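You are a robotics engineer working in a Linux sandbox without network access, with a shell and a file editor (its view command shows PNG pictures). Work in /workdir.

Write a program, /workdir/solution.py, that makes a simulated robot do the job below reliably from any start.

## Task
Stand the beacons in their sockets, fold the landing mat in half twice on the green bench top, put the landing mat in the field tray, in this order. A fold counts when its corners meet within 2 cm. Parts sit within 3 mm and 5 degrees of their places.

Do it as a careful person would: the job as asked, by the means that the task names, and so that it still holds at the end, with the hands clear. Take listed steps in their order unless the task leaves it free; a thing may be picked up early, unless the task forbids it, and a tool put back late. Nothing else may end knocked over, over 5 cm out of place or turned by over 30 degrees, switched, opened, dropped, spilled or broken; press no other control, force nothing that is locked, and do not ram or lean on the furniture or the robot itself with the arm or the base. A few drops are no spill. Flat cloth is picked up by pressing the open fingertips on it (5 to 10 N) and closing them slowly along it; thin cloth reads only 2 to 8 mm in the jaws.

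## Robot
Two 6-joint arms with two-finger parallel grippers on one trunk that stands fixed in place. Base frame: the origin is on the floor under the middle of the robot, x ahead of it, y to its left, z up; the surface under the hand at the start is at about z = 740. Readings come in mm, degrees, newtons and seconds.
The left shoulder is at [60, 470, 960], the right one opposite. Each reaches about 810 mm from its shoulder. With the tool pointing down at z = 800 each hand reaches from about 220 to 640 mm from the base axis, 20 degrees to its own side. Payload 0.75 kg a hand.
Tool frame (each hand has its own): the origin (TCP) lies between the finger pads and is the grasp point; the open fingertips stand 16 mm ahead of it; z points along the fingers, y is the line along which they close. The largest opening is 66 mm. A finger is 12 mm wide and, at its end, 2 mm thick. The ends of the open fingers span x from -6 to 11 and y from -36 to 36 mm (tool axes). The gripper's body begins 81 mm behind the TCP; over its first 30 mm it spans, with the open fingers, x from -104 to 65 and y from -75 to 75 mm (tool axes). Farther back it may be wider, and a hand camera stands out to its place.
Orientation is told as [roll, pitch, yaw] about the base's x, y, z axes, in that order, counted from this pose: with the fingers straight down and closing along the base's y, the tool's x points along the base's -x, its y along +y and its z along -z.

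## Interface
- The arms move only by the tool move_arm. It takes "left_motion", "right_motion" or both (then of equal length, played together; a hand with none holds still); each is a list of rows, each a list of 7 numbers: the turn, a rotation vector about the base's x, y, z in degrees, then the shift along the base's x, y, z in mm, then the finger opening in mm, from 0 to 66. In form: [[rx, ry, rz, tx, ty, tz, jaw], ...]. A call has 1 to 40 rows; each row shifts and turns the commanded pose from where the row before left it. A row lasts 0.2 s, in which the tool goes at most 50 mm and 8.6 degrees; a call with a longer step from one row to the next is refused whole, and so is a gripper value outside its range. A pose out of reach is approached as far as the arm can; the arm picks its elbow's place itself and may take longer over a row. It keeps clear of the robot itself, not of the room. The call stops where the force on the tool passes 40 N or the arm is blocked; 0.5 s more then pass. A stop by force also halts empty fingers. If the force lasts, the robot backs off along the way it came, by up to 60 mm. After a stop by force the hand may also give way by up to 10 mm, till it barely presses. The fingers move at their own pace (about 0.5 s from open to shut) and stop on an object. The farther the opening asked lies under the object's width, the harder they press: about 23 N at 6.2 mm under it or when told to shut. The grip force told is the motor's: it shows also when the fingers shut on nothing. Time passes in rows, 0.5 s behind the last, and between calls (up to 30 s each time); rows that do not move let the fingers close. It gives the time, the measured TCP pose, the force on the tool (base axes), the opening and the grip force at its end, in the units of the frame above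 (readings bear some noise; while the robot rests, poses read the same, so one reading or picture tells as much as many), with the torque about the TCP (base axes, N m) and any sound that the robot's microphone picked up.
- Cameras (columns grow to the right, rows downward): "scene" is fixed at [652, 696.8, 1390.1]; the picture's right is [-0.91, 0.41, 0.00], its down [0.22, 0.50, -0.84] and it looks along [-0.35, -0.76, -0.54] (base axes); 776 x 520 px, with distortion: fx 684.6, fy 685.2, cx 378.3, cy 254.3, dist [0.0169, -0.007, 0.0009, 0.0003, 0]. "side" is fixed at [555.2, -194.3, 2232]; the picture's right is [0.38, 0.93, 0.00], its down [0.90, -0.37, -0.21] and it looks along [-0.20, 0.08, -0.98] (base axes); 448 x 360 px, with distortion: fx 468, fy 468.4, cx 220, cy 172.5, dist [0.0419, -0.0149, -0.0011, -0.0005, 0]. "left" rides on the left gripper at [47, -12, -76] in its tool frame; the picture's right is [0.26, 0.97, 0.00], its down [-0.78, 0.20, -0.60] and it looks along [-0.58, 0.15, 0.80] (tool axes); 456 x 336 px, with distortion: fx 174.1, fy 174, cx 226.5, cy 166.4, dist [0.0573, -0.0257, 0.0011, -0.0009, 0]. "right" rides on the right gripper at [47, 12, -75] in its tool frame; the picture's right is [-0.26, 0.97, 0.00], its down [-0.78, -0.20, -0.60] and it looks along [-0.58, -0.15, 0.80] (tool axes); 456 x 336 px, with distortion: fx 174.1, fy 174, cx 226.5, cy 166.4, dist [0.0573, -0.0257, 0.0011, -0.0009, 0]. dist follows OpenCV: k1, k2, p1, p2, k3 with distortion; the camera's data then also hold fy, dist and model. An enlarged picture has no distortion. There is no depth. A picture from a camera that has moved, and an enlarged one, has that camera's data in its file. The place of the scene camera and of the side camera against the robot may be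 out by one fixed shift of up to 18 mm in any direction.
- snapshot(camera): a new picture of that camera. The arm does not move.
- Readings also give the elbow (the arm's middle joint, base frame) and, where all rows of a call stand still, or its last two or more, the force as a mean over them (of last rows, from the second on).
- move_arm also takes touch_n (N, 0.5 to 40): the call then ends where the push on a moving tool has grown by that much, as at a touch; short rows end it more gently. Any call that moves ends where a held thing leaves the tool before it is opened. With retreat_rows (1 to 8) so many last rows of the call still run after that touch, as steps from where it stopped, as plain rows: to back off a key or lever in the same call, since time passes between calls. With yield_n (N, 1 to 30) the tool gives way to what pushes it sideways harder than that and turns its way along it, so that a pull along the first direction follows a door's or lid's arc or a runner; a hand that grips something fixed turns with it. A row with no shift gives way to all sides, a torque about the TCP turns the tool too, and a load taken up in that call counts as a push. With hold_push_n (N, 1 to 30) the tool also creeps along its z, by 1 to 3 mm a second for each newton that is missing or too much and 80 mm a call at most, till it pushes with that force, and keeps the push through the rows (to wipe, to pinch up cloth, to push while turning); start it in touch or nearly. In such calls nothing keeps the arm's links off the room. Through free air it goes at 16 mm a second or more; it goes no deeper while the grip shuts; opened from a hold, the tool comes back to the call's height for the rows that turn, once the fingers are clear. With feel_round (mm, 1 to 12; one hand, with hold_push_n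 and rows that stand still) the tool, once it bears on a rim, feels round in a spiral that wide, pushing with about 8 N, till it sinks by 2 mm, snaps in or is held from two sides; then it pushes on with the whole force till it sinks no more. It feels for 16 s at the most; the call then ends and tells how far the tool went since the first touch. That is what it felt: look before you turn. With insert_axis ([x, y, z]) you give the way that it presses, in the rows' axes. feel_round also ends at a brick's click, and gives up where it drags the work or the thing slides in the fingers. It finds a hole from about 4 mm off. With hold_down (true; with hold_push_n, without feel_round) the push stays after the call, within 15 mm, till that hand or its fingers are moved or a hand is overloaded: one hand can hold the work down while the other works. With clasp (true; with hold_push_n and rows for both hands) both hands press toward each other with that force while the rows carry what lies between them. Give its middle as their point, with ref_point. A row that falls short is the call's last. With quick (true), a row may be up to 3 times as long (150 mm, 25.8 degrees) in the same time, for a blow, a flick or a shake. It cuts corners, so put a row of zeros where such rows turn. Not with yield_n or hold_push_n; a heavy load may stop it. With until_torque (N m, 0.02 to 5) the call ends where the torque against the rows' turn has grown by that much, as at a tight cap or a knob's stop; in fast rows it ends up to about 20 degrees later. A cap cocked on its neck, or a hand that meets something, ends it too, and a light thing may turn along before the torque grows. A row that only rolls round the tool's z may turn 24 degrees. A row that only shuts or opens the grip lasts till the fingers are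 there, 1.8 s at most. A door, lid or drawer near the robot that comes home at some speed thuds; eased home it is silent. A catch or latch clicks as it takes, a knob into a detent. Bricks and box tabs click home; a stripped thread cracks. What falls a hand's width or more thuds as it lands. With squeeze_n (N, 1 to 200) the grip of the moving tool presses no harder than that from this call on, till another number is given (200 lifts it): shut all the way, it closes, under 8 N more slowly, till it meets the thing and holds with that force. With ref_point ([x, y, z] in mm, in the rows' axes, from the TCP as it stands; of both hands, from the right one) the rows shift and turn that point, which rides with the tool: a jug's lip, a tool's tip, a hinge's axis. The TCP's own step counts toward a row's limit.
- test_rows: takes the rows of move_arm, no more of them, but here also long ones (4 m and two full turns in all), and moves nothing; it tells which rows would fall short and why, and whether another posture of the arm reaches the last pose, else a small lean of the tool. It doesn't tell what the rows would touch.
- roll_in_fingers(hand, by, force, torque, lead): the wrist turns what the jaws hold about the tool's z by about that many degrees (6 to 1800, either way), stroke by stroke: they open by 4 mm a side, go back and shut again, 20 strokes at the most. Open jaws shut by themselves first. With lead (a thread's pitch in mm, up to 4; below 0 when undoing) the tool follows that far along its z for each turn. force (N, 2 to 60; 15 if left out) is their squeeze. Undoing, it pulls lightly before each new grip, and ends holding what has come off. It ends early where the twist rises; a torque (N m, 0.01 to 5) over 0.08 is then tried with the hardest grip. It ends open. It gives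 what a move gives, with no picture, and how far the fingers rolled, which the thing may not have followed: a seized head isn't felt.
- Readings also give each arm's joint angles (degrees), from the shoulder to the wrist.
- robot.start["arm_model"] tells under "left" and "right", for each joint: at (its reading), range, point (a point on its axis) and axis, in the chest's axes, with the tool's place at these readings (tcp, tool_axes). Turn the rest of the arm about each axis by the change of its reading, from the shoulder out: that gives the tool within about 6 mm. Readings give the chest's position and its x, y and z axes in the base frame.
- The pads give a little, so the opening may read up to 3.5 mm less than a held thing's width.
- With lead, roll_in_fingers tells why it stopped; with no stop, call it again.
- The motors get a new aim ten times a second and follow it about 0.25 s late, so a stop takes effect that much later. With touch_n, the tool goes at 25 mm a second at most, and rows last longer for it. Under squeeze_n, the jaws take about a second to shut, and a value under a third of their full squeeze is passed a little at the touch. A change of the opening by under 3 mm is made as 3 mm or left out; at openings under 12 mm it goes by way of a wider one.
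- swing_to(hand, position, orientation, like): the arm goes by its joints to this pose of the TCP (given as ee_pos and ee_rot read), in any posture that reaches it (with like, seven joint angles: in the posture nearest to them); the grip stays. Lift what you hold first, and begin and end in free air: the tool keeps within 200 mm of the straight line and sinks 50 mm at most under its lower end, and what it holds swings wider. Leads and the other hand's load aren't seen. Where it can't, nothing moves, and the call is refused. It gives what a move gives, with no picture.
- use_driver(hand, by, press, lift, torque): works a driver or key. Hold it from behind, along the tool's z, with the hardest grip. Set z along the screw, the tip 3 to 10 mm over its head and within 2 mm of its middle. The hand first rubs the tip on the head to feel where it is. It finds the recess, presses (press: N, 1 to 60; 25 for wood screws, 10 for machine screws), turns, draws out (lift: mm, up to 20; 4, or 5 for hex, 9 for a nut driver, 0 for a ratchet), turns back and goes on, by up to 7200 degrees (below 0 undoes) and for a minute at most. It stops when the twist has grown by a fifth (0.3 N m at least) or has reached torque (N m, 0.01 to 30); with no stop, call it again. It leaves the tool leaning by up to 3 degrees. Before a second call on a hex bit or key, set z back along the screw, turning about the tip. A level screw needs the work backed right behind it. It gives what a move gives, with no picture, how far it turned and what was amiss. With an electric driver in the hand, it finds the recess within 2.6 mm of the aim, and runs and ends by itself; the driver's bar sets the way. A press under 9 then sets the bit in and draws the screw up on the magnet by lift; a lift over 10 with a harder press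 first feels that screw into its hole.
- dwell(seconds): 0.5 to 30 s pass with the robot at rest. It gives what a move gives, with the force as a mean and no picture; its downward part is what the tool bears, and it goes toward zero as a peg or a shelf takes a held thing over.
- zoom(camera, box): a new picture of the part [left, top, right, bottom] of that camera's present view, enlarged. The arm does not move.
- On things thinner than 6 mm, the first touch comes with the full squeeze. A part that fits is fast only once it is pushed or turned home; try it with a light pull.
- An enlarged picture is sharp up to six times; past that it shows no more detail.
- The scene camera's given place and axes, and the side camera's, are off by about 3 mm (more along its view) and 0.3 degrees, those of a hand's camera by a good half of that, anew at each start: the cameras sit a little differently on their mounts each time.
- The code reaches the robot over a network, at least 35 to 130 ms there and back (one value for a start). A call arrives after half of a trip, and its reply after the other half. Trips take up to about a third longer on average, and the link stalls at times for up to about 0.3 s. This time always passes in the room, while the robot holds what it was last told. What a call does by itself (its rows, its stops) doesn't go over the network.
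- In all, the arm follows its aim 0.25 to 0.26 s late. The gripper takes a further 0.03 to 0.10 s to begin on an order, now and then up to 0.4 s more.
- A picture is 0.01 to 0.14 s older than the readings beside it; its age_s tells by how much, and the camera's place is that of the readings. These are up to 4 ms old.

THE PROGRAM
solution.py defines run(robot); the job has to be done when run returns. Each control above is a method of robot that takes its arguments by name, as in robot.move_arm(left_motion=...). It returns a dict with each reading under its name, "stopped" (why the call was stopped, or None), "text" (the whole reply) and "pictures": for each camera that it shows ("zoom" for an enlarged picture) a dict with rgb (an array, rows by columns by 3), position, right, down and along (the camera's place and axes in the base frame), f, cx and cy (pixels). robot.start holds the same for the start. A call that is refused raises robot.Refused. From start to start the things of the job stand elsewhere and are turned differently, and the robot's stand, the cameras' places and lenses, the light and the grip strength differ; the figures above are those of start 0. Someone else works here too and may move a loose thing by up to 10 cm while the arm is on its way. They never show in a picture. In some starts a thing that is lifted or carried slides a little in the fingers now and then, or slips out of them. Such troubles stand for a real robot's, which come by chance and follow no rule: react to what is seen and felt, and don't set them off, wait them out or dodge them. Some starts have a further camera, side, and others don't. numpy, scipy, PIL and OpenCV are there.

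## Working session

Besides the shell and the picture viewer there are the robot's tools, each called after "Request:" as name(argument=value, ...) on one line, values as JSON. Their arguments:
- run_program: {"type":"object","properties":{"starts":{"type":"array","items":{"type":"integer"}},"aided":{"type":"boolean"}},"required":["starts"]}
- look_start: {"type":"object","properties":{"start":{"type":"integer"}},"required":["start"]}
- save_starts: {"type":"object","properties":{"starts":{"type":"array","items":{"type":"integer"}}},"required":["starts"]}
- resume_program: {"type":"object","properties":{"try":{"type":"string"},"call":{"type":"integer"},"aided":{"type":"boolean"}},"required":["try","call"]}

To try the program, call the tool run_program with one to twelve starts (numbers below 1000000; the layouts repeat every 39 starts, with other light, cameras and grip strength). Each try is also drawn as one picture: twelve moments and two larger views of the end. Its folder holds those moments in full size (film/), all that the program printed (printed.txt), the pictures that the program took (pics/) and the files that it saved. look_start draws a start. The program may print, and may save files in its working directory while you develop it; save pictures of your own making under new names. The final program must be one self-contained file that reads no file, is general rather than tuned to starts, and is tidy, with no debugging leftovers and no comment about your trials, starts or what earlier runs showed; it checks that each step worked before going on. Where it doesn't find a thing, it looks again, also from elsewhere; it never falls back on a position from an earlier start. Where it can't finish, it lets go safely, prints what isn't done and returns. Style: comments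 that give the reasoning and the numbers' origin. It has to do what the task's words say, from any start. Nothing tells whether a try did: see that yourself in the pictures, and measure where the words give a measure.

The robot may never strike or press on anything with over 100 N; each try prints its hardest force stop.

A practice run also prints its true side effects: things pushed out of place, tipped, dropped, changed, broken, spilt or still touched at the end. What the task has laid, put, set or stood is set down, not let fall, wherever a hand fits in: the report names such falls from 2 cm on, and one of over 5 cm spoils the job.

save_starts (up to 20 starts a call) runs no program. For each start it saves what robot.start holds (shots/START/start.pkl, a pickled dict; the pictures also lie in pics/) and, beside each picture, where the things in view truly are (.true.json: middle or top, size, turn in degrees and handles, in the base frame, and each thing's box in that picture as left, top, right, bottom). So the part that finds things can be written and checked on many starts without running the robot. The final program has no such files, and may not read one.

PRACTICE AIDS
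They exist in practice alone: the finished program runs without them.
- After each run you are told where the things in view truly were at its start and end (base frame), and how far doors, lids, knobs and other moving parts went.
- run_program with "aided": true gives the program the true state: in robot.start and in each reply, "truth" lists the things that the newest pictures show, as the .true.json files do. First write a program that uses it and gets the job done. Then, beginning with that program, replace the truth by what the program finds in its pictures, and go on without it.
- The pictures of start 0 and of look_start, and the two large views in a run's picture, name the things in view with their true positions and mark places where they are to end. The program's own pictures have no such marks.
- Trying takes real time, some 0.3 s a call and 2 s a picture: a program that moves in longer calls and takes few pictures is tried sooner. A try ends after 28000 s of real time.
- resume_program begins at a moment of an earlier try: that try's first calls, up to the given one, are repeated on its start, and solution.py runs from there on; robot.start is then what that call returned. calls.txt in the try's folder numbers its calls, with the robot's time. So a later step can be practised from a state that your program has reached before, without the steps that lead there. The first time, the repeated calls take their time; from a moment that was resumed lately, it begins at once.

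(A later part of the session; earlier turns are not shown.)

```bash
cd /workdir; cat src/70_main.py src/30_rig.py src/05_dev.py dev/e33.py
```

```text
# ---------------------------------------------------------------- the job

class Job:
    """The steps in their order, each followed by a look at whether it worked."""

    def __init__(self, robot):
        self.rig = Rig(robot)
        self.room = Room(self.rig)
        self.beacons, self.folding = Beacons(self.rig, self.room), Folding(self.rig, self.room)

    def stand_beacons(self):
        self.room.survey()
        if 'truth' in self.rig.robot.start: self.room.look_at_tray(); set_frame(self.room, self.room.look_at_mat())  #DEV
        self.beacons.run()

    def expect(self, least, most):
        """The mat, if the share of its full size that it covers is as expected."""
        mat = self.folding.look()
        if not least < mat.area / MAT**2 < most:
            raise Trouble("the mat covers %.2f of its full size" % (mat.area / MAT**2))
        return mat

    def fold_once(self):
        self.folding.keep_at(self.folding.fold_once)
        self.expect(0.3, 0.6)      # a half, less the pleats
        dev_state(self.rig, 'F1', (270, -140), (510, 290)); t = own(); say('FOLD1 err', rnd(t[0] - t[3]), rnd(t[1] - t[2]), 'open', opened())  #DEV

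    def fold_again(self):
        self.folding.keep_at(self.folding.fold_again)
        packet = self.expect(0.1, 0.33)
        c = packet.middle; dev_state(self.rig, 'F2', c - 120, c + 120); report('F2='); say('  rel B', rnd(own() - [*DEV['B'], 0]))  #DEV
        if spread(own()) > 90: raise Trouble('lost layer')  #DEV
        self.folding.line_up(packet)
        self.rig.park(); dev_state(self.rig, 'L1', c - 120, c + 120); report('L1=')  #DEV

    def in_tray(self, mat):
        self.room.look_at_tray()
        tray = self.room.tray
        cloth = np.argwhere(mat.mask & mat.plan.masks[ORANGE])[:, ::-1] + mat.plan.low - tray.middle
        return (np.abs(cloth @ np.array([tray.ahead, left_of(tray.ahead)]).T) < TRAY_INSIDE / 2).all(1).mean() > 0.97

    def stow(self):
        for _ in range(2):
            self.folding.keep_at(self.folding.stow)
            packet = self.folding.look((200, -750), (650, 220))
            if self.in_tray(packet):
                c = self.room.tray.middle; dev_state(self.rig, 'IN', c - 140, c + 140); report('IN=')  #DEV
                self.folding.line_up(packet)
                self.rig.park(); dev_state(self.rig, 'L2', c - 140, c + 140); report('L2=')  #DEV
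                return
        raise Trouble("the mat does not lie inside the tray")

    def give_up(self):
        if self.room.tray:
            if self.rig.opening("right") < WIDE - 12 and self.rig.readings["right_finger_force"] > 8 and self.rig.opening("right") > 20:
                self.beacons.press_down(30)
                self.beacons.let_go()
            self.folding.put_down()
        self.rig.park()


def run(robot):
    job = Job(robot)
    steps = [("standing the beacons", job.stand_beacons), ("the first fold", job.fold_once),
             ("the second fold", job.fold_again), ("putting the mat in the tray", job.stow),
             ("seeing that the beacons still stand", job.beacons.run)]
    for number, (_, step) in enumerate(steps):
        try:
            step()
        except (Trouble, robot.Refused) as trouble:
            print("Stopped, because", trouble)
            say('GAVE UP', trouble)  #DEV
            print("Not done:", "; ".join(name for name, _ in steps[number:]))
            job.give_up()
            return
    print("Done: the beacons stand, and the folded mat lies in the tray.")


# ---------------------------------------------------------------- the robot

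SIDES = ("left", "right")
OUTWARD = {"left": 1, "right": -1}
LOST = "the held thing left the tool"      # two reasons for which the robot ends a call
SHORT = "out of reach"


class Trouble(Exception):
    """A step did not work; the text says which."""


class Rig:
    """The arms and cameras. Poses given to it and taken from it are true poses in the frame of
    the main fixed camera; it keeps, for each hand, how far the readings lie from those."""

    def __init__(self, robot):
        self.robot = robot
        self.readings = robot.start
        pictures = robot.start["pictures"]
        if "scene" not in pictures: pictures = {n: robot.snapshot(camera=n)["pictures"][n] for n in ("side", "scene")}  #DEV
        if "clock" not in robot.start: self.readings = robot.dwell(seconds=0.5)  #DEV
        self.fixed = {name: View(pictures[name]) for name in ("side", "scene") if name in pictures}
        self.fixed_fits = {}
        self.jaw = dict.fromkeys(SIDES, WIDE)
        self.error = {side: Pose(np.zeros(3), np.eye(3)) for side in SIDES}
        self.located = dict.fromkeys(SIDES, False)

    def read_pose(self, side):
        R = Rotation.from_euler("xyz", self.readings[side + "_ee_rot"], degrees=True).as_matrix() @ FINGERS_DOWN
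        return Pose(np.array(self.readings[side + "_ee_pos"], float), R)

    def pose(self, side):
        read, error = self.read_pose(side), self.error[side]
        return Pose(read.p + error.p, error.R @ read.R)

    def tips(self, side):
        pose = self.pose(side)
        return pose.p + TIP * pose.R[:, 2]

    def opening(self, side):
        return self.readings[side + "_opening"]

    def play(self, rows, **options):
        """One call of move_arm with rows of (turn, shift, jaw) for each hand; returns why it ended early."""
        motions = {side + "_motion": [[*map(float, w), *map(float, d), float(jaw)] for w, d, jaw in some]
                   for side, some in rows.items()}
        self.readings = self.robot.move_arm(**motions, **options)
        for side, some in rows.items():
            self.jaw[side] = some[-1][2]
        log_move(self, rows, options)  #DEV
        return self.readings["stopped"] or next((why for why in (LOST, SHORT) if why in self.readings["text"]), None)

    def follow(self, paths, step=40.0, jaws=None, again=0, **options):
        """Move the hands together through lists of poses, `step` mm a row at the most. Rows are
        reckoned from the measured pose, so the joints' lag does not pile up. A pose out of reach
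        ends the robot's call; the path then goes on with the next one. In free air the path may
        be taken up `again` after a stop: a stretched arm's force reading jumps now and then."""
        last = {side: self.pose(side) for side in paths}
        rows, leg_of_row = {side: [] for side in paths}, []
        jaws = {**self.jaw, **(jaws or {})}
        for number, goals in enumerate(zip(*paths.values())):
            legs = {side: (turn_vector(goal.R @ last[side].R.T), goal.p - last[side].p)
                    for side, goal in zip(paths, goals)}
            count = int(max(max(norm(w) / 8.0, norm(d) / step) for w, d in legs.values())) + 1
            for side, (w, d) in legs.items():
                rows[side] += [(w / count, d / count, jaws[side])] * count
            leg_of_row += [number] * count
            last = dict(zip(paths, goals))
        for first in range(0, len(leg_of_row), 40):
            why = self.play({side: some[first:first + 40] for side, some in rows.items()}, **options)
            if why == SHORT or why and again:
                row = re.search(r"row (\d+)", self.readings["text"])
                leg = leg_of_row[min(first + (int(row.group(1)) if row else 40), len(leg_of_row)) - 1]
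                rest = {side: path[leg + (why == SHORT):] for side, path in paths.items()}
                return self.follow(rest, step, jaws, again - (why != SHORT), **options)
            if why:
                return why
        return None

    def go(self, goals, **options):
        return self.follow({side: [goal] for side, goal in goals.items()}, **options)

    def settle(self, goals, within=1.5, degrees=0.5, tries=3):
        """Joint friction leaves the tool short of its aim; repeating the rest closes in on it."""
        for _ in range(tries):
            off = {side: goal for side, goal in goals.items()
                   if norm(goal.p - self.pose(side).p) > within
                   or norm(turn_vector(goal.R @ self.pose(side).R.T)) > degrees}
            if not off or self.go(off):
                break

    def set_jaws(self, jaws, **options):
        return self.play({side: [(np.zeros(3), np.zeros(3), jaw)] for side, jaw in jaws.items()}, **options)

    def hold_still(self, sides, rows, **options):
        return self.play({side: [(np.zeros(3), np.zeros(3), self.jaw[side])] * rows for side in sides}, **options)

    def rise(self, sides, height, step=25.0):
        """Straight up until the fingertips are that high over the bench. After a press the command
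        lies up to 30 mm under the tool, and a call ends when something comes off the fingers, so
        one move may not get there."""
        goals = {side: self.pose(side).shifted((BENCH + height - self.tips(side)[2]) * UP) for side in sides}
        for _ in range(4):
            low = {side: goal for side, goal in goals.items() if self.pose(side).p[2] < goal.p[2] - 3 - height / 8}
            if not low:
                break
            self.go(low, step=step)

    def lift(self, sides, by, step=25.0):
        self.rise(sides, min(self.tips(side)[2] for side in sides) - BENCH + by, step)

    def bend_elbow(self, side):
        """Rows do not bring an arm out of full stretch. High in free air, a move by the joints does."""
        angles, pose = self.readings[side + "_joint angles"], self.read_pose(side)
        if angles[3] < 12 and pose.p[2] > BENCH + 200:
            nearer = pose.p + 100 * at_height(unit((SHOULDER[side] - pose.p)[:2]), 0)
            say('SWING', angles)  #DEV
            self.readings = self.robot.swing_to(hand=side, position=nearer.tolist(), orientation=self.readings[side + "_ee_rot"],
                                                like=[angles[0], 15, 0, 75, 0, 90, angles[6]])

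    def park(self, sides=SIDES):
        """Straight up, then out beside the shoulders, where the arms hide nothing on the bench."""
        for _ in range(3):
            paths = {}
            for side in sides:
                self.bend_elbow(side)
                now, out = self.pose(side), np.sign(SHOULDER[side][1])
                goal = Pose(np.array([235.0, 625.0 * out, 1050.0]), tool_axes(0))
                if norm(goal.p - now.p) > 40:
                    up = now.shifted(UP * max(0.0, 900.0 - now.p[2]))
                    via = Pose(np.array([340.0, 420.0 * out, 1030.0]), goal.R) if now.p[1] * out < 420 else goal
                    paths[side] = [up, via, goal]
            if paths:
                self.follow(paths, step=48.0)

    def balls(self, sides=SIDES):
        return np.vstack([arm_balls(side, self.pose(side)) for side in sides])

    def fixed_view(self, name, around=None):
        """A new picture from a fixed camera, enlarged on the points `around` if given."""
        if around is None:
            reply = self.robot.snapshot(camera=name)
            view = View(reply["pictures"][name], name)
        else:
            whole = self.fixed[name]
            uv = np.clip(whole.project(around), 0, whole.size)
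            half = np.clip((np.ptp(uv, axis=0) / whole.size).max(), 1 / 6, 1) * whole.size / 2
            middle = np.clip((uv.min(0) + uv.max(0)) / 2, half, whole.size - half)
            reply = self.robot.zoom(camera=name, box=[int(x) for x in (*(middle - half), *(middle + half))])
            view = View(reply["pictures"]["zoom"], name)
        log_truth(reply)  #DEV
        if name in self.fixed_fits:
            fit = self.fixed_fits[name]
            view.correct(turn(fit.turn), fit.shift, view.eye)
        view.blind = arm_shadow(view, self.balls())
        return view

    def hand_view(self, side, marks=None, load=None):
        """A new picture from a hand's camera, and the fit that places it among the marks. A good
        fit renews the hand's error: readings are off by up to 6 degrees and, with the fixed
        camera's own shift, 20 mm; from pose to pose that changes by about 1.5 degrees and 4 mm."""
        reply = self.robot.snapshot(camera=side)
        view = View(reply["pictures"][side], side)
        log_truth(reply)  #DEV
        read, error = self.read_pose(side), self.error[side]
        shadow = finger_shadow(view, read, self.opening(side))
        view.correct(error.R, error.p, read.p)
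        view.blind = shadow | arm_shadow(view, self.balls([s for s in SIDES if s != side]))
        if marks is None:
            return view, None
        if load is not None:
            view.blind |= shadow_of(view, load)
        pivot, doubt = read.p + error.p, (1.5, 4.0) if self.located[side] else (4.0, 10.0)
        fit = locate(view, marks, pivot, doubt)
        if fit.met.sum() < 0.6 * fit.in_sight.sum():     # perhaps caught on the wrong edges
            others = [locate(view, marks, pivot, doubt, first=first) for first in doubt[0] * np.r_[np.eye(3), -np.eye(3)]]
            fit = max([fit] + others, key=lambda f: f.met.sum())
        good = fit.met.sum() >= max(20, 0.3 * fit.in_sight.sum())
        if good:
            view.correct(turn(fit.turn), fit.shift, pivot)
            self.error[side] = Pose(error.p + fit.shift, turn(fit.turn) @ error.R)
            self.located[side] = True
        log_fit(self, side + ('' if good else '_BAD'), view, marks, fit)  #DEV
        return view, fit if good else None
import pickle, os, time, re
DEV = dict(calls=0, n=0, truth=None, quiet=False)
def rnd(v, k=0):
    import numpy as np
    v = np.round(np.asarray(v, float), k)
    return (v.astype(int) if k == 0 else v).tolist()
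def say(*a):
    with open('log.txt', 'a') as f: print(*a, file=f)
def log_move(rig, rows, options):
    r = rig.readings; out = []
    for h in rows:
        P = rig.pose(h); e = Rotation.from_matrix(P.R @ FINGERS_DOWN).as_euler('xyz', degrees=True)
        out.append(('%s %s %s F%s o%.1f g%.0f' % (h[0], rnd(P.p, 1), rnd(e, 1), rnd(r[h + '_force']), r[h + '_opening'], r[h + '_finger_force'])).replace(', ', ','))
    DEV['calls'] += 1
    n = len(next(iter(rows.values())))
    if r['clock'] - DEV.get('clock', 0) < 0.2 * n + 0.3 or 'short' in r['text'] or 'left the' in r['text']: say('  TEXT', n, 'rows:', ' / '.join(l for l in r['text'].splitlines() if not re.match(r'(left_|right_|chest|clock)', l))[:400])
    DEV['clock'] = r['clock']
    say(' %d t=%.0f' % (DEV['calls'], r['clock']), ' | '.join(out), ' '.join(k for k in options if k != 'insert_axis'), (r['stopped'] or '')[:110], r.get('sound') or '')
def log_truth(reply):
    DEV['calls'] += 1
    t = reply.get('truth')
    if t:
        t = t['things'] if isinstance(t, dict) else t
        DEV['truth'] = t
        for m in t:
            if m['name'] == 'landing mat' and m['own_corners'] != DEV.get('mat'):
                DEV['mat'] = m['own_corners']; say('  TRUE mat', rnd(m['own_corners']), 'top', m['top_z'], 'open', m['lies_open'])
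def log_fit(rig, side, view, marks, fit):
    say(('  fit d%d %s %s %s sd%s %d/%d' % (DEV['n'] + 1, side, rnd(fit.turn, 1), rnd(fit.shift), rnd(fit.spread[:3], 1) + rnd(fit.spread[3:]), fit.met.sum(), fit.in_sight.sum())).replace(', ', ','))
    im = view.rgb.copy(); uv = marks_in_picture(view, marks)[1]
    for (u, v), ok in zip(uv[fit.in_sight], fit.met[fit.in_sight]): cv2.circle(im, (int(round(u)), int(round(v))), 1, (0, 0, 255) if ok else (255, 0, 255), -1)
    save('fit_' + side, im)
def save(name, im):
    DEV['n'] += 1
    cv2.imwrite('d%03d_%s.png' % (DEV['n'], name), np.clip(im, 0, 255).astype(np.uint8)[..., ::-1])
def save_plan(name, plan, lines=(), dots=()):
    im = np.clip(plan.rgb, 0, 255).astype(np.uint8)
    for l in lines: cv2.polylines(im, [np.round(np.asarray(l) - plan.low).astype(np.int32)], False, (0, 255, 255), 1)
    for d in dots: cv2.circle(im, tuple(int(x) for x in np.round(np.asarray(d)[:2] - plan.low)), 3, (255, 0, 255), -1)
    save(name, im.transpose(1, 0, 2)[::-1, ::-1])
def log_dome(view, foot, uv, offset):
    if norm(foot - view.eye) > 400: return
    say('  dome d%d' % (DEV['n'] + 1), rnd(foot, 1), 'n', len(offset), 'rms %.2f' % np.sqrt(np.mean(offset**2)))
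    if DEV['quiet']: return
    im = cv2.resize(view.rgb, None, fx=2, fy=2, interpolation=cv2.INTER_CUBIC)
    cv2.polylines(im, [np.round(silhouette(view, foot + BEACON) * 2 + 0.5).astype(np.int32)], True, (0, 255, 255), 1)
    for u, v in uv: cv2.circle(im, (int(round(2 * u + .5)), int(round(2 * v + .5))), 1, (0, 0, 255), -1)
    save('dome', im)
def own():
    """True corners in the program's frame."""
    t = np.array(DEV['mat'], float); (y0, d0), (y1, d1) = DEV['frame']
    t[:, :2] += d0 + np.outer((t[:, 1] - y0) / (y1 - y0), d1 - d0); t[:, 2] -= 740
    return t
def set_frame(room, mat):
    ty = min((-445, -495, -545), key=lambda y: abs(y - room.tray.origin[1])); c0 = np.array(DEV['mat'][0][:2])
    seen = min((c.tip for c in mat.corners()), key=lambda p: np.linalg.norm(p - c0)); d0 = room.tray.origin - [273, ty]
    DEV['frame'] = (ty, d0), (c0[1], (seen - c0 + d0) / 2 if np.linalg.norm(seen - c0 - d0) < 14 else d0); say('frame', rnd(d0), rnd(seen - c0))
def keep(tag, rig, views, **extra):
    DEV['k'] = DEV.get('k', 0) + 1
    d = dict(views=[{k: v for k, v in w.__dict__.items() if k not in ('smooth', 'masks', 'levels')} for w in views], own=own() if 'frame' in DEV and 'mat' in DEV else None,
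             tips={s: rig.tips(s) for s in SIDES}, R={s: rig.pose(s).R for s in SIDES}, **extra)
    pickle.dump(d, open('k%02d_%s.pkl' % (DEV['k'], tag), 'wb'))
def spread(t): return max(np.linalg.norm(p - q) for p in t for q in t)
def opened(): return [m for m in DEV['truth'] if m['name'] == 'landing mat'][0]['lies_open']
def dev_state(rig, tag, low=None, high=None, hands=()):
    views = [rig.fixed_view(n, box(low, high)) for n in rig.fixed] if low is not None else []
    views += [rig.hand_view(s)[0] for s in hands]
    if not views: views = [rig.fixed_view(next(iter(rig.fixed)))]
    keep(tag, rig, views); t = own()
    say(tag, rnd(t), 'tips', rnd([rig.tips(s) - [0, 0, 740] for s in SIDES]), 'far %d' % norm(t[2] - t[3]), 'open', opened())
def report(tag):
    t = own(); say(tag, rnd(t - [*t[:, :2].mean(0), 0]), 'at', rnd(t[:, :2].mean(0)), 'spread', rnd(spread(t)), 'flat', rnd(spread(t[:, :2])), 'open', opened())
LAY = {0: [235, 317], 1: [301, 219], 2: [263, 219], 3: [249, 216], 4: [242, 228], 5: [283, 242], 6: [208, 274], 7: [300, 297], 8: [257, 231], 9: [269, 239], 10: [345, 335], 11: [281, 293], 12: [201, 255], 13: [211, 231], 14: [307, 235], 15: [272, 247], 16: [251, 296], 17: [324, 262], 18: [315, 384], 19: [282, 221], 20: [311, 267], 21: [257, 369], 22: [222, 349], 23: [212, 223], 24: [341, 282], 25: [266, 253], 26: [334, 302], 27: [250, 227], 28: [202, 240], 29: [334, 375], 30: [252, 274], 31: [259, 214], 32: [218, 221], 33: [268, 329], 34: [344, 340], 35: [261, 271], 36: [222, 293], 37: [350, 337], 38: [238, 198]}
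def which(robot):
    t = robot.start['truth']; t = t['things'] if isinstance(t, dict) else t
    c = np.array([m for m in t if m['name'] == 'landing mat'][0]['own_corners'])[0, :2]
    return min(LAY, key=lambda k: norm(c - LAY[k]))
def brief(rig, tag, side):
    rig.hand_view(side); t = own(); say('  ' + tag, rnd(t - [*rig.tips(side)[:2], 0]), 'tips', rnd(rig.tips(side) - [0, 0, 740]), 'spread', rnd(spread(t)))
def film_pinch(rig, holds):
    rows = {s: h.closing_rows() for s, h in holds.items()}; views = [rig.hand_view('left')[0]]
    opts = dict(hold_push_n=PUSH, hold_down=True, insert_axis=DOWN)
    if DEV['first']:
        rig.play({'right': rows['right'], 'left': [(np.zeros(3), np.zeros(3), holds['left'].jaws)] * len(rows['right'])}, **opts)
        rows['right'] = [rows['right'][-1]] * len(rows['right']); views.append(rig.hand_view('left')[0])
    for a, b in ((0, 8), (8, 16), (16, 24), (24, 40)):
        if b == 40: del opts['hold_down']
        rig.play({s: r[a:b] for s, r in rows.items()}, **opts); views.append(rig.hand_view('left')[0])
    keep('PINCH', rig, views[-5:]); brief(rig, 'SHUT %.1f' % rig.opening('left'), 'left')
_run = run
def run(robot):
    DEV['quiet'] = True
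    _run(robot)
```

```bash
cd /workdir; cat src/60_fold.py
```

```text
# ---------------------------------------------------------------- steps 2 and 3: the mat

OPEN_EDGE = 318.0      # x of the strip's open edge: a hand that leans there clears the robot's stand
MIDLINE = 78.0         # y of the strip's middle: both hands reach its right end
DRAWN = -180.0         # y to which the left hand can draw that end
# The upper layer becomes the inner one of the second fold. It has the shorter way round there, and
# gains some 20 mm at the free end, so its corners are laid this far (along, across) from the lower ones.
SHORT_BY = {"left": (11.0, 0.0), "right": (-1.0, -2.0)}
UNCURL = 6.0           # let go, the corners of the second fold uncurl by about this much
FIRST_JAWS = {"left": 56.0, "right": 48.0}      # the left corner lies flatter and needs more to buckle
SPINE_JAWS = 44.0      # deep enough for the inner loop of the second crease


def arc(half, *angles):
    """Points (distance to go, height) of a held edge that turns about a crease `half` away from
    its goal. 14 mm of slack keep the lower layer from being dragged."""
    return [(half - (half - 14) * way(angle)[0], (half - 14) * way(angle)[1]) for angle in angles]


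class Folding:
    """Spreads the mat, folds it twice and takes it to the tray. The mat lies rumpled, with a
    corner turned over, so it is first hung up by its near edge and laid down flat."""

    def __init__(self, rig, room):
        self.rig, self.room = rig, room
        self.pincher = Pincher(rig, room)
        self.lengthwise = way(90)      # from the second crease to the corners

    def look(self, low=(150, -300), high=(800, 600)):
        self.rig.park()
        for region in ((low, high), ((150, -800), (900, 600))):
            mat = self.room.look_at_mat(*region)
            if mat.outline is not None:
                return mat
        raise Trouble("the mat was not found")

    def move(self, poses, **options):
        """Carry the mat through a list of poses of the hands."""
        self.rig.follow({side: [pose[side] for pose in poses] for side in poses[0]}, again=2, **options)
        self.check(poses[0])

    def check(self, sides):
        if any(self.rig.opening(side) < CLOTH for side in sides):
            raise Trouble("the mat slipped out of the fingers")

    def put_down(self):
        """Lay down whatever still hangs in the fingers. Drawn toward the robot on its way down, it
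        comes to lie stretched out behind the hand."""
        rig, tray = self.rig, self.room.tray
        holding = [side for side in SIDES if CLOTH < rig.opening(side) < 10]
        paths = {}
        for side in holding:
            x, y, z = rig.tips(side)
            ends = [(300 + z - BENCH, y, z), (300, y, BENCH + 15)] if z > BENCH + 170 else [(x, y, z), (x, y, BENCH + 15)]
            paths[side] = [reaching(side, np.array(end) + 20 * UP * tray.covers(end, 10), rig.pose(side).R) for end in ends]
        if paths:
            rig.follow(paths, step=25.0)
        rig.set_jaws(dict.fromkeys(SIDES, 22))
        rig.rise(SIDES, 90, 20.0)

    def keep_at(self, step):
        """A pinch may come up empty, and the mat may slip: lay it down and start the step anew."""
        for _ in range(2):
            try:
                return step()
            except Trouble as trouble:
                print("Trying again:", trouble)
                say('TROUBLE', trouble)  #DEV
                self.put_down()
        return step()

    # ---- spreading

    @staticmethod
    def near_holds(mat):
        corners = sorted(sorted(mat.corners(), key=lambda c: c.tip[0])[:2], key=lambda c: -c.tip[1])
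        return {side: Hold(c.tip, way(heading_of(c.inward) - 45 * OUTWARD[side]),
                           way(heading_of(c.inward) + 45 * OUTWARD[side]), jaws=FIRST_JAWS[side]).within_reach(side)
                for side, c in zip(SIDES, corners)}

    def slide(self, side, point, by):
        """Draw the mat over the bench by a fingertip pressed on it."""
        rig = self.rig
        point, by = at_height(point, BENCH + 1), at_height(by, 0)
        farthest = max(point, point + by, key=lambda p: norm(p - SHOULDER[side]))
        pose = tips_at(point, reaching(side, farthest, tool_axes(heading_of(point + by / 2 - SHOULDER[side]))).R)
        rig.go({side: pose.shifted(100 * UP)}, step=48.0, jaws={side: 14})
        rig.hand_view(side, self.room.marks)
        for height in (45, 16):
            rig.go({side: pose.shifted(height * UP)})
        rig.hold_still([side], 10, hold_push_n=4, insert_axis=DOWN)
        start = rig.pose(side)
        rig.go({side: start.shifted(by)}, step=10.0, hold_push_n=4, insert_axis=DOWN)
        self.room.forget_mat()
        say('SLIDE', rnd(point), rnd(by), 'went', rnd(rig.pose(side).p - start.p), 'z', rnd(rig.tips(side)[2] - BENCH, 1))  #DEV
        rig.rise([side], 80, 30.0)

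    def draw_clear(self, mat, holds, lack):
        """Draw the mat away from the robot's stand by its far side; pushing would crease it."""
        far = sorted(sorted(mat.corners(), key=lambda c: c.tip[0])[2:], key=lambda c: -c.tip[1])
        point = far[0].tip + 85 * unit(far[1].tip - far[0].tip) + 26 * unit(holds["left"].tip - far[0].tip)
        pull = unit(sum(max(lack[side], 0) * unit(point - holds[side].tip) for side in SIDES))
        self.slide("left", point, pull * (max(lack.values()) + 22) / max(pull[0], 0.3))

    def take_near_edge(self):
        for _ in range(4):
            mat = self.look()
            holds = self.near_holds(mat)
            if gap_between(*(hold.pose() for hold in holds.values())) < 10:
                raise Trouble("the mat's near corners lie too close together")
            lack = {side: 9 - stand_clearance(hold.pose()) for side, hold in holds.items()}
            if max(lack.values()) <= 0:
                return self.pincher.take(holds)
            self.draw_clear(mat, holds, lack)
        raise Trouble("the mat lies too close to the robot")

    @staticmethod
    def abreast(span, y, x, height):
        """Both hands side by side, `span` apart, as they hold the mat's full width."""
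        return {side: reaching(side, np.array([x, y + out * span / 2, BENCH + height]), tool_axes(-90 * out))
                for side, out in OUTWARD.items()}

    def carry(self, span, y, points, step):
        self.move([self.abreast(span, y, *point) for point in points], step=step)

    def spread(self, span):
        """Hang the mat up, far out, and draw it toward the robot so that it lands edge first and
        its own weight irons the far edge. Then hang it up near the robot, and brush that edge over
        the bench the other way, since a corner that curls forward would be tucked under."""
        rig = self.rig
        self.move([{side: rig.pose(side).shifted([30, 0, 130]) for side in SIDES}], step=30.0)
        self.move([self.abreast(span - 20, 60, 420, 290), self.abreast(span - 10, 10, 490, 365),
                   self.abreast(span, 10, 590, 355)], step=30.0)
        rig.hold_still(SIDES, 5)
        self.carry(span, 10, ((487, 275), (390, 210), (290, 125)), 25.0)
        self.move([self.abreast(span, 10, 255, 240), self.abreast(span, 0, 235, 345),
                   self.abreast(span, MIDLINE, 228, 340)], step=20.0)
        self.carry(span, MIDLINE, ((520, 268),), 25.0)
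        dev_state(rig, 'BRUSH')  #DEV
        self.carry(span, MIDLINE, ((520, 345), (300, 350), (228, 340)), 30.0)
        rig.hold_still(SIDES, 7)

    # ---- folding

    def fold_once(self):
        """The hanging mat is laid down away from the robot, half of it, and the held edge is then
        brought back onto the other one. This way round the pinches' pleats point forward and
        stay as they are when they are let go."""
        rig = self.rig
        holds = self.take_near_edge()
        span = MAT - sum(hold.inset for hold in holds.values()) - 3
        self.spread(span)
        self.carry(span, MIDLINE, ((331, 260), (428, 195), (505, 135), (OPEN_EDGE + 249, 118)), 25.0)
        dev_state(rig, 'HALF', (230, -150), (420, 280))  #DEV
        targets = {side: np.array([OPEN_EDGE, MIDLINE + out * (MAT / 2 - 5)]) for side, out in OUTWARD.items()}
        tabs = {side: hold.inset + SHORT_BY[side][0] for side, hold in holds.items()}
        half = (MAT - holds["left"].bite) / 2

        def over(back, height):
            edge = targets["left"] - targets["right"]
            along, extra = unit(edge), max(0.0, norm(edge) - sum(tabs.values()) - span - 3) / 2
            points = {side: targets[side] - out * (tabs[side] + extra) * along - (back + SHORT_BY[side][1]) * left_of(along)
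                      for side, out in OUTWARD.items()}
            return {side: reaching(side, at_height(points[side], BENCH + height), tool_axes(heading_of(-out * along)))
                    for side, out in OUTWARD.items()}

        # The lower corners creep as the fold rolls over, so they are looked at until the last moment.
        for points, radius in ((arc(half, 100, 80), 115), (arc(half, 50), 45),
                               ([(40, 58)], 22), ([(22, 32)], 22), ([(15, 18)], 16)):
            self.move([over(*point) for point in points], step=22.0)
            for side, out in OUTWARD.items():
                tip = corner_near(rig.hand_view(side)[0], targets[side], np.array([-1.0, out]), radius)
                targets[side] = targets[side] if tip is None else tip
                say('AIM', side, tip is not None, rnd(targets[side]), 'nearest true', rnd(own()[3 if out > 0 else 2, :2] - targets[side]), 'upper', rnd(own()[0 if out > 0 else 1] - [*rig.tips(side)[:2], 0]))  #DEV
        self.move([over(3, 10)])
        rig.settle(over(2, 8), within=2.5, degrees=2, tries=2)
        dev_state(rig, 'BEFORE', hands=SIDES)  #DEV
        rig.set_jaws(dict.fromkeys(SIDES, 12))
        rig.rise(SIDES, 90, 20.0)

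    @staticmethod
    def end_holds(pair, crease, lengthwise):
        """The strip is only 155 mm wide, so the hands stand one behind the other on its end and lean
        apart, by as little as leaves room between them. The left hand is at the end of its reach, and
        gains 2 mm for each degree that it turns away from its shoulder. The widest bite takes both layers."""
        def leaning(left, right, turned):
            across = way(heading_of(lengthwise) - 90 - turned)
            return {"left": Hold(pair, across, left_of(across), 24.0, left, WIDE - 1, outside=2.0),
                    "right": Hold(crease, -left_of(lengthwise), lengthwise, -INSET, right, WIDE - 1, outside=2.0)}

        def margin(holds):
            poses = {side: hold.pose() for side, hold in holds.items()}
            return min(gap_between(*poses.values()) - 6, stand_clearance(poses["left"]),
                       *(reach_to_spare(*item) for item in poses.items()), 14)

        choices = itertools.product(range(16, 41, 4), range(0, -13, -4), range(0, 21, 5))
        holds = max((leaning(*angles) for angles in sorted(choices, key=lambda a: norm(np.array(a) * [1, 1, 2]))), key=margin)
        say('F2 holds', rnd([h.edge for h in holds.values()]), [h.lean for h in holds.values()], rnd([heading_of(h.along) for h in holds.values()]), 'gap', rnd(gap_between(holds["left"].pose(), holds["right"].pose())), 'spare', rnd([reach_to_spare(s, holds[s].pose()) for s in SIDES]), 'stand', rnd(stand_clearance(holds['left'].pose())))  #DEV
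        if margin(holds) < -20:
            raise Trouble("the folded mat's end lies out of the hands' reach")
        return holds

    def fold_again(self):
        """The right hand cannot reach the strip's left end, so the strip is first drawn to the right."""
        rig = self.rig
        corners = sorted((c.tip for c in self.look((200, -260), (600, 340)).corners()), key=lambda p: p[1])
        (pair, crease), (target, other) = (sorted(end, key=lambda p: p[0]) for end in (corners[:2], corners[2:]))
        self.lengthwise = lengthwise = unit(target + other - pair - crease)
        slant = heading_of(other - target)
        holds = self.end_holds(pair, crease, lengthwise)
        rig.go({side: hold.pose(130).shifted([0, 110 * OUTWARD[side], 0]) for side, hold in holds.items()}, step=48.0)
        DEV['down'] = True  #DEV
        holds = self.pincher.take(holds)
        DEV['down'] = False; dev_state(rig, 'LIFT', hands=SIDES)  #DEV
        hold, grip, across = holds["left"], rig.tips("left")[:2], -left_of(lengthwise)
        apart = 0.985 * (rig.tips("right")[:2] - grip)

        def both(point, height):
            return {side: reaching(side, at_height(point + apart * (side == "right"), BENCH + height),
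                                   tool_axes(heading_of(holds[side].along), holds[side].lean), sideways=True) for side in SIDES}

        drawn = grip + (DRAWN - grip[1]) / lengthwise[1] * lengthwise
        self.move([both((grip + drawn) / 2, 60), both(drawn, 145)], step=20.0)
        dev_state(rig, 'DRAWN', (230, -240), (560, 140), SIDES)  #DEV
        target = target + ((drawn - target) @ lengthwise + 235) * lengthwise
        outward = lengthwise - across
        seen = (corner_near(rig.fixed_view(name, box(target - 110, target + 110)), target, outward, 75) for name in rig.fixed)
        target, radius = next(((tip, 30) for tip in seen if tip is not None), (target, 60))
        say('AIM2 fixed', radius, rnd(target), 'true', rnd(own()[[0, 3], :2] - target))  #DEV
        apart = norm(apart) * way(heading_of(across) + np.clip(wrap(slant - heading_of(across)), -8, 8))

        def over(back, height):
            return both(target + (hold.inset - 3) * across - back * lengthwise, height)

        for points in (arc((MAT - 8 - hold.bite) / 2, 105, 80, 50), [(42, 58)], [(26, 32)]):
            self.move([over(*point) for point in points], step=22.0)
            tip = corner_near(rig.hand_view("left")[0], target, outward, radius)
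            target, radius = (target, radius) if tip is None else (tip, 20)
            say('AIM2', tip is not None, rnd(target), 'true', rnd(np.c_[own()[[0, 3], :2] - target, own()[[0, 3], 2]]), 'held', rnd(own()[[1, 2]] - (rig.tips('left') - [0, 0, 740])))  #DEV
        self.move([over(UNCURL + 3, 17)], step=18.0)
        rig.settle(over(UNCURL, 12), within=2.5, degrees=2, tries=2)
        self.check(SIDES)
        dev_state(rig, 'BEFORE2', hands=['left']); say('  rel B', rnd(own() - [*target, 0]), 'tips', rnd([rig.tips(s) - [*target, 740] for s in SIDES])); DEV['B'] = target  #DEV
        rig.set_jaws(dict.fromkeys(SIDES, 14))
        rig.go({side: rig.pose(side).shifted(-42 * unit(rig.pose(side).R[:, 2] * [0, 1, 1])) for side in SIDES}, step=15.0)
        rig.rise(SIDES, 90, 20.0)
        rig.go({side: rig.pose(side).shifted([0, 120 * OUTWARD[side], 40]) for side in SIDES}, step=48.0)

    def line_up(self, packet):
        """Cloth gives most to shear, so the corners fan out sideways far more than lengthways. The
        fingers close across them, as one would point the tip of a brush."""
        rig, tray = self.rig, self.room.tray
        packet = self.look(packet.middle - 160, packet.middle + 160)
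        out = unit(self.lengthwise + left_of(self.lengthwise))
        reach, in_tray = packet.outline @ out, tray.covers(packet.middle)
        depth, aside, to = (25, 2, 16) if in_tray else (17, 5, 14)
        depth += DEV.get('deeper', 0)  #DEV
        sideways = packet.outline[reach > reach.max() - depth - 9] @ left_of(out)
        middle = (reach.max() - depth) * out + ((sideways.min() + sideways.max()) / 2 + aside) * left_of(out)
        hold = Hold(middle, -out, left_of(out), 0.0, jaws=WIDE - 1, tilt=2.5,
                    floor=TRAY_FLOOR if in_tray else BENCH, on_edge=False).within_reach("right")
        rel = lambda: rnd(np.c_[(own()[:, :2] - middle) @ np.array([out, left_of(out)]).T, own()[:, 2]])  #DEV
        say('LINE', depth, to, 'jaws %.0f' % hold.jaws, 'lean', hold.lean, 'uv', rel())  #DEV
        self.pincher.level(self.pincher.come_down({"right": hold}))
        dev_state(rig, 'LDOWN', hands=['right']); say('  L down', rel(), 'tips', rnd((rig.tips('right')[:2] - middle) @ np.array([out, left_of(out)]).T))  #DEV
        rows = [(np.zeros(3), np.zeros(3), jaw) for jaw in (*np.arange(hold.jaws - 5, to + 3, -5), to, to, to, to)]
        if in_tray:      # a fingertip that presses on the tray drags it along
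            rig.hold_still(["right"], 5, hold_push_n=4, insert_axis=DOWN)
            rig.play({"right": [(np.zeros(3), 7 * UP, hold.jaws)]})
            rig.play({"right": rows})
        else:
            rig.play({"right": rows}, hold_push_n=4, insert_axis=DOWN)
        dev_state(rig, 'LSHUT', hands=['right']); say('  L shut', rel())  #DEV
        self.room.forget_mat()
        if not in_tray:
            rig.play({"right": [(np.zeros(3), 7 * UP, to)]})
        rig.set_jaws({"right": 26})
        rig.rise(["right"], 80, 20.0)
        rig.hand_view('right'); say('  L up', rel())  #DEV

    # ---- into the tray

    def stow(self):
        """Taken deep by its last crease, the packet is bound like a book: it trails over the bench
        and the tray's rim with its layers in place."""
        rig, room, lengthwise = self.rig, self.room, self.lengthwise
        packet = self.look((200, -620), (600, 220))
        room.look_at_tray()
        tray = room.tray
        near, far = sorted(sorted((c.tip for c in packet.corners()), key=lambda p: p @ lengthwise)[:2], key=lambda p: p[0])
        square = heading_of(lengthwise) - 90
        along = way(square + np.clip(wrap(heading_of(far - near) - square), -10, 10))
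        middle = (near + far) / 2
        middle = middle + (packet.middle - middle) @ along * along
        hold = Hold(middle, along, left_of(along), 0.0, jaws=SPINE_JAWS, tilt=1.0, outside=3.0,
                    floor=TRAY_FLOOR if tray.covers(middle) else BENCH).within_reach("right")
        DEV['down'] = True  #DEV
        self.pincher.take({"right": hold}, level=False)
        DEV['down'] = False; dev_state(rig, 'TAKEN', hands=['right']); report('S0=')  #DEV
        grip, axes = rig.tips("right")[:2], np.array([tray.ahead, left_of(tray.ahead)])
        start, end = axes @ (grip - tray.middle), -50.0      # 110 mm trail behind, and up to 55 unfold ahead
        lane, trailer, poses = np.clip(start[0], -5, 22), grip + 110 * hold.inward, []
        for left in np.linspace(start[1], end, 24)[1:]:
            point = tray.middle + np.array([np.interp(left, (130, max(start[1], 131)), (lane, start[0])), left]) @ axes
            trailer = point + 110 * unit(trailer - point)
            height = np.interp(left, (end, 20, 160, 250), (26, 62, 66, 24))      # the arm sags by 15 mm
            poses.append({"right": reaching("right", at_height(point, BENCH + height), tool_axes(heading_of(trailer - point) - 90))})
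        k = int((np.linspace(start[1], end, 24)[1:] > 200).sum())  #DEV
        if k: self.move(poses[:k], step=20.0); dev_state(rig, 'RIM'); report('S1='); poses = poses[k:]  #DEV
        self.move(poses, step=20.0)
        rig.settle({"right": poses[-1]["right"].shifted(-10 * UP)}, within=3, degrees=2)
        dev_state(rig, 'THERE'); report('S2=')  #DEV
        rig.set_jaws({"right": 22})
        rig.rise(["right"], 90, 20.0)
```

```bash
cd /workdir; cat src/50_pinch.py src/35_room.py
```

```text
# ---------------------------------------------------------------- taking hold of cloth

PINCH_JAWS = 46.0      # narrower pinches only push the cloth together; wider ones crease more of it
OUTSIDE = 4.0          # the outer finger stands on the bench, this far off the edge
INSET = 13.0           # from a corner along its edge: the whole 12 mm finger stays on the cloth
CLOTH = 0.3            # held cloth reads 0.6 mm or more, empty jaws read 0
PUSH = 8.0             # the task's 5 to 10 N
LIGHT = 3.0            # enough for a thick crease, which stands up by itself
INNER_BEARS = 0.17     # N m: the push on a fingertip 23 mm off the middle gives 0.2 and more


class Hold(NamedTuple):
    """A pinch across an edge of the cloth, `inset` from a corner's tip (0: no corner is near).
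    The hand looks along the edge, and comes down with its outer finger lower by `tilt`."""
    tip: np.ndarray
    along: np.ndarray
    inward: np.ndarray
    inset: float = INSET
    lean: float = 0.0
    jaws: float = PINCH_JAWS
    tilt: float = 3.5
    floor: float = BENCH
    on_edge: bool = True
    outside: float = OUTSIDE

    @property
    def edge(self):
        return self.tip + self.inset * self.along

    @property
    def bite(self):
        """The length of cloth that the pinch takes up."""
        return self.jaws - self.outside

    @property
    def axis(self):
        """Turning about this lowers the inner finger."""
        return at_height(left_of(self.inward), 0)

    def pose(self, height=0.0, more_tilt=0.0):
        middle = self.edge + self.on_edge * (self.jaws / 2 - self.outside) * self.inward
        R = turn(-(self.tilt + more_tilt) * self.axis) @ tool_axes(heading_of(self.along), self.lean)
        behind = 0.01 * max(self.lean, 0) * max(height - 12, 0)      # a leaning hand's camera looks far ahead
        return tips_at(at_height(middle - behind * self.along, self.floor + height), R)

    def closing_rows(self):
        """Cloth that is pushed together faster than it can buckle only packs up flat, so the first
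        28 mm go slowly. They go without a pause, in which the robot would take the cloth as held,
        and then as lost when it buckles away from a finger."""
        jaws = np.r_[self.jaws - np.arange(3.5, 28, 3.5), np.linspace(self.jaws - 28, 0, 5), 0, 0]
        return [(np.zeros(3), np.zeros(3), jaw) for jaw in jaws]

    def within_reach(self, side):
        """The same pinch with the least lean that lets the arm get there."""
        return min((self._replace(lean=lean) for lean in range(-40, 46, 5)),
                   key=lambda hold: abs(hold.lean) + 20 * max(0, 18 - reach_to_spare(side, hold.pose())))


def corner_near(view, guess, outward, radius):
    """The point of the mat's outline near `guess` that lies farthest `outward`; None if the
    picture doesn't show one with bench round it."""
    plan = Plan([view], guess - 150, guess + 150)
    outline = Mat(plan).outline
    if outline is None or not (norm(outline - guess) < radius).any():
        return None
    near = outline[norm(outline - guess) < radius]
    tip = near[(near @ outward).argmax()].astype(float)
    save_plan('corner', plan, [outline], [guess, tip]); say('  corner d%d' % DEV['n'], rnd(tip), 'was', rnd(guess))  #DEV
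    seen = plan.at(morph(plan.known, cv2.MORPH_ERODE, 3), [tip])[0] > 0.5
    return tip if seen and norm(tip - guess) < radius - 3 else None


def edge_near(view, hold):
    """The hold, shifted so that its outer finger just misses the outermost layer."""
    plan = Plan([view], hold.edge - 110, hold.edge + 110)
    outline = Mat(plan).outline
    if outline is None or not hold.on_edge:
        return hold
    save_plan('edge', plan, [outline], [hold.edge])  #DEV
    across, along = (outline - hold.edge) @ hold.inward, (outline - hold.edge) @ hold.along
    near = (np.abs(along) < 9) & (np.abs(across) < 25) & (plan.at(morph(plan.known, cv2.MORPH_ERODE, 3), outline) > 0.5)
    if near.sum() < 8:
        return hold
    say('  edge d%d off %.1f' % (DEV['n'], np.percentile(across[near], 20)))  #DEV
    return hold._replace(tip=hold.tip + np.percentile(across[near], 20) * hold.inward)


class Pincher:
    """Pinches edges of the mat with one hand or with both at once."""

    def __init__(self, rig, room):
        self.rig, self.room = rig, room

    def pinch(self, holds, level=True):
        rig = self.rig
        holds = self.come_down(holds)
        self.level(holds) if level else self.press(holds, LIGHT)
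        if DEV.get('down'): brief(rig, 'DOWN', list(holds)[0])  #DEV
        self.close(holds, PUSH if level else LIGHT)
        if DEV.get('down'): brief(rig, 'SHUT %.1f' % rig.opening(list(holds)[0]), list(holds)[0])  #DEV
        self.room.forget_mat()
        return holds

    def close(self, holds, push):
        rig = self.rig
        why = rig.play({side: hold.closing_rows() for side, hold in holds.items()}, hold_push_n=push, insert_axis=DOWN)
        if why and max(map(rig.opening, holds)) > 10:      # a call that ends early also drops the push
            say('  CLOSE again')  #DEV
            rig.play({side: [(np.zeros(3), -push * UP, 0.0)] for side in holds})      # the arm gives 1 mm a newton

    def take(self, holds, level=True):
        """Pinch and ease off the bench. Returns the holds, with the insets as they came out."""
        rig, taken = self.rig, {}
        for attempt in range(3):
            wanted = self.pinch({side: hold for side, hold in holds.items() if side not in taken}, level or attempt > 0)
            insets = {side: (rig.tips(side)[:2] - hold.tip) @ hold.along for side, hold in wanted.items()}
            weak = [side for side in wanted if rig.readings[side + "_finger_force"] < 12]
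            if weak:      # the gripper stopped at the first touch
                rig.play({side: [(np.zeros(3), np.zeros(3), jaw) for jaw in (3.5, 0.0)] for side in weak})
            rig.rise(wanted, 20, 12.0)
            say('PINCH', [(s, rig.opening(s), rig.readings[s + '_finger_force'], rnd(insets[s]), rnd(rig.tips(s))) for s in wanted])  #DEV
            taken.update({side: hold._replace(inset=insets[side]) for side, hold in wanted.items()
                          if rig.opening(side) > CLOTH})
            if len(taken) == len(holds):
                return taken
            holds = {**holds, **wanted}
        raise Trouble("the mat could not be pinched")

    def come_down(self, holds):
        """Close in on the edges by the hands' own pictures. The hands only sink and untilt, since
        the joints' friction shifts a hand whenever it reverses."""
        rig, room = self.rig, self.room
        rig.rise(holds, 70)
        rig.go({side: hold.pose(80, 2) for side, hold in holds.items()}, step=48.0,
               jaws={side: hold.jaws for side, hold in holds.items()}, squeeze_n=20)
        for side, hold in holds.items():
            view = rig.hand_view(side, room.marks)[0]
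            tip = corner_near(view, hold.tip, -np.sign(hold.inset) * hold.along - hold.inward, 60) if hold.inset else None
            holds[side] = edge_near(view, hold) if tip is None else hold._replace(tip=tip)
        rig.go({side: hold.pose(45, 2) for side, hold in holds.items()})
        holds = {side: edge_near(rig.hand_view(side, room.marks)[0], hold) for side, hold in holds.items()}
        for height, tilt in ((28, 1.5), (20, 1.0), (15, 0.5), (12, 0.0)):
            rig.go({side: hold.pose(height, tilt) for side, hold in holds.items()})
        if any(norm(rig.pose(side).p - hold.pose(12).p) > 25 for side, hold in holds.items()):
            raise Trouble("a hand did not get to the mat")
        return holds

    def press(self, sides, push=PUSH):
        """The soft arm needs some 25 mm of creep to cross the gap and build up the push."""
        rig = self.rig
        for _ in range(3):
            if not rig.hold_still(sides, 13, hold_push_n=push, hold_down=True, insert_axis=DOWN):
                break

    def level(self, holds):
        """A pinch needs both fingertips down, which takes the closing line level within a degree;
        the readings don't tell it that well. So each hand lands on its outer finger and rolls
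        until the torque shows that the inner one bears."""
        rig = self.rig
        self.press(holds)
        rolls, rolled = dict.fromkeys(holds, 0.7), dict.fromkeys(holds, 0)
        for _ in range(18):
            rig.play({side: [(rolls[side] * hold.axis, np.zeros(3), hold.jaws)] + [(np.zeros(3), np.zeros(3), hold.jaws)] * 2
                      for side, hold in holds.items()}, hold_push_n=PUSH, hold_down=True, insert_axis=DOWN)
            for side, hold in holds.items():
                bears = np.array(rig.readings[side + "_torque"]) @ hold.axis < -INNER_BEARS
                DEV.setdefault('T' + side, []).append((rnd(np.degrees(np.arcsin(rig.pose(side).R[:, 2] @ at_height(hold.inward, 0))), 1), rnd(100 * np.array(rig.readings[side + "_torque"]) @ hold.axis)))  #DEV
                if rolls[side] < 0:
                    rolls[side] = 0.7
                elif rolls[side] and bears:      # at the very first step it may have borne all along
                    rolls[side] = 0.0 if rolled[side] else -3.5
                rolled[side] += 1
            if not any(rolls.values()):
                break
        for side in holds:      # the touch also tells the hand's true height
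            say('  LEVEL', side, 'z', rnd(rig.tips(side)[2] - BENCH, 1), 'off', rnd((rig.tips(side)[:2] - holds[side].edge) @ holds[side].inward - holds[side].on_edge * (holds[side].jaws / 2 - holds[side].outside), 1), DEV.pop('T' + side))  #DEV
            rig.error[side] = rig.error[side].shifted((holds[side].floor - rig.tips(side)[2]) * UP)


# ---------------------------------------------------------------- what lies where

def box(low, high, z=BENCH):
    return np.array([(x, y, z) for x in (low[0], high[0]) for y in (low[1], high[1])], float)


class Room:
    """What the cameras last showed of the bench, the tray, the beacons and the mat."""

    def __init__(self, rig):
        self.rig = rig
        self.main = next(iter(rig.fixed))
        self.bench = self.cloth = np.zeros((0, 7))
        self.tray, self.beacons = None, []

    @property
    def marks(self):
        return np.vstack([self.bench, self.cloth] + ([self.tray.marks()] if self.tray else []))

    def forget_mat(self):
        """Once the mat has been touched, its old edges would mislead the hands' cameras."""
        self.cloth = self.cloth[:0]

    def survey(self):
        rig = self.rig
        rig.park()
        whole = rig.fixed_view(self.main)
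        self.bench = bench_marks(whole)
        self.cloth = edge_marks(whole, ORANGE, 9.0)
        for name in rig.fixed:
            if name != self.main:
                other = rig.fixed_view(name)
                rig.fixed_fits[name] = locate(other, self.marks, other.eye, (0.5, 15.0), (20, 12, 8, 5, 4))
                other.correct(turn(rig.fixed_fits[name].turn), rig.fixed_fits[name].shift, other.eye)  #DEV
                log_fit(rig, name, other, self.marks, rig.fixed_fits[name])  #DEV

    def views_of(self, low, high, marks):
        """Pictures of a part of the bench, one after another for as long as more are asked for:
        from the fixed cameras, then from the right hand held high over it."""
        for name in self.rig.fixed:
            yield self.rig.fixed_view(name, box(low, high))
        for y in (-480.0, -250.0):
            self.rig.go({"right": Pose(np.array([340.0, y, 1040.0]), tool_axes(0, -15))}, step=48.0)
            yield self.rig.hand_view("right", marks)[0]

    def look_at_tray(self):
        low, high = (150, -800), (600, -150)
        for view in self.views_of(low, high, np.vstack([self.bench, self.cloth])):
            tray = find_tray(view, low, high)
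            if tray and view.name in self.rig.fixed:
                view = self.rig.fixed_view(view.name, box(tray.middle - 200, tray.middle + 160))
            tray = tray and fit_tray(view, tray)
            if tray:
                self.tray = tray
                say('tray', view.name, rnd(tray.origin, 1), rnd(heading_of(tray.ahead), 1))  #DEV
                return
        raise Trouble("the field tray was not found")

    def look_at_beacons(self):
        self.beacons = []
        for view in self.views_of((170, -800), (800, 100), self.marks):
            for foot in find_domes(view):
                if all(norm(foot - other) > 30 for other in self.beacons):
                    fitted = fit_dome(view, foot + 4 * UP * self.tray.covers(foot), 0.5)
                    self.beacons.append(foot if fitted is None else fitted)
            if len(self.beacons) >= 3:
                break
        say('beacons', rnd(self.beacons))  #DEV

    def free_spot(self, near):
        """The place on bare bench, 55 mm from everything, that is nearest to `near`."""
        low, high = near - 200, near + 200
        plan = Plan([self.rig.fixed_view(name, box(low, high)) for name in self.rig.fixed], low, high)
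        spots = np.argwhere(morph(plan.masks[GREEN] | ~plan.known, cv2.MORPH_ERODE, 55))[:, ::-1] + plan.low
        spots = spots[(spots[:, 0] > 280) & ~self.tray.covers(spots, 55)]
        return at_height(spots[norm(spots - near).argmin()] if len(spots) else near, BENCH)

    def look_at_mat(self, low=(150, -250), high=(800, 600)):
        views = [self.rig.fixed_view(name, box(low, high)) for name in self.rig.fixed]
        self.cloth = edge_marks(views[0], ORANGE, 9.0)
        mat = Mat(Plan(views, low, high))
        if mat.outline is not None: save_plan('mat', mat.plan, [mat.outline], [c.tip for c in mat.corners()]); say('mat', rnd([c.tip for c in mat.corners()]), 'area %.2f' % (mat.area / MAT**2), mat.whole)  #DEV
        return mat
```

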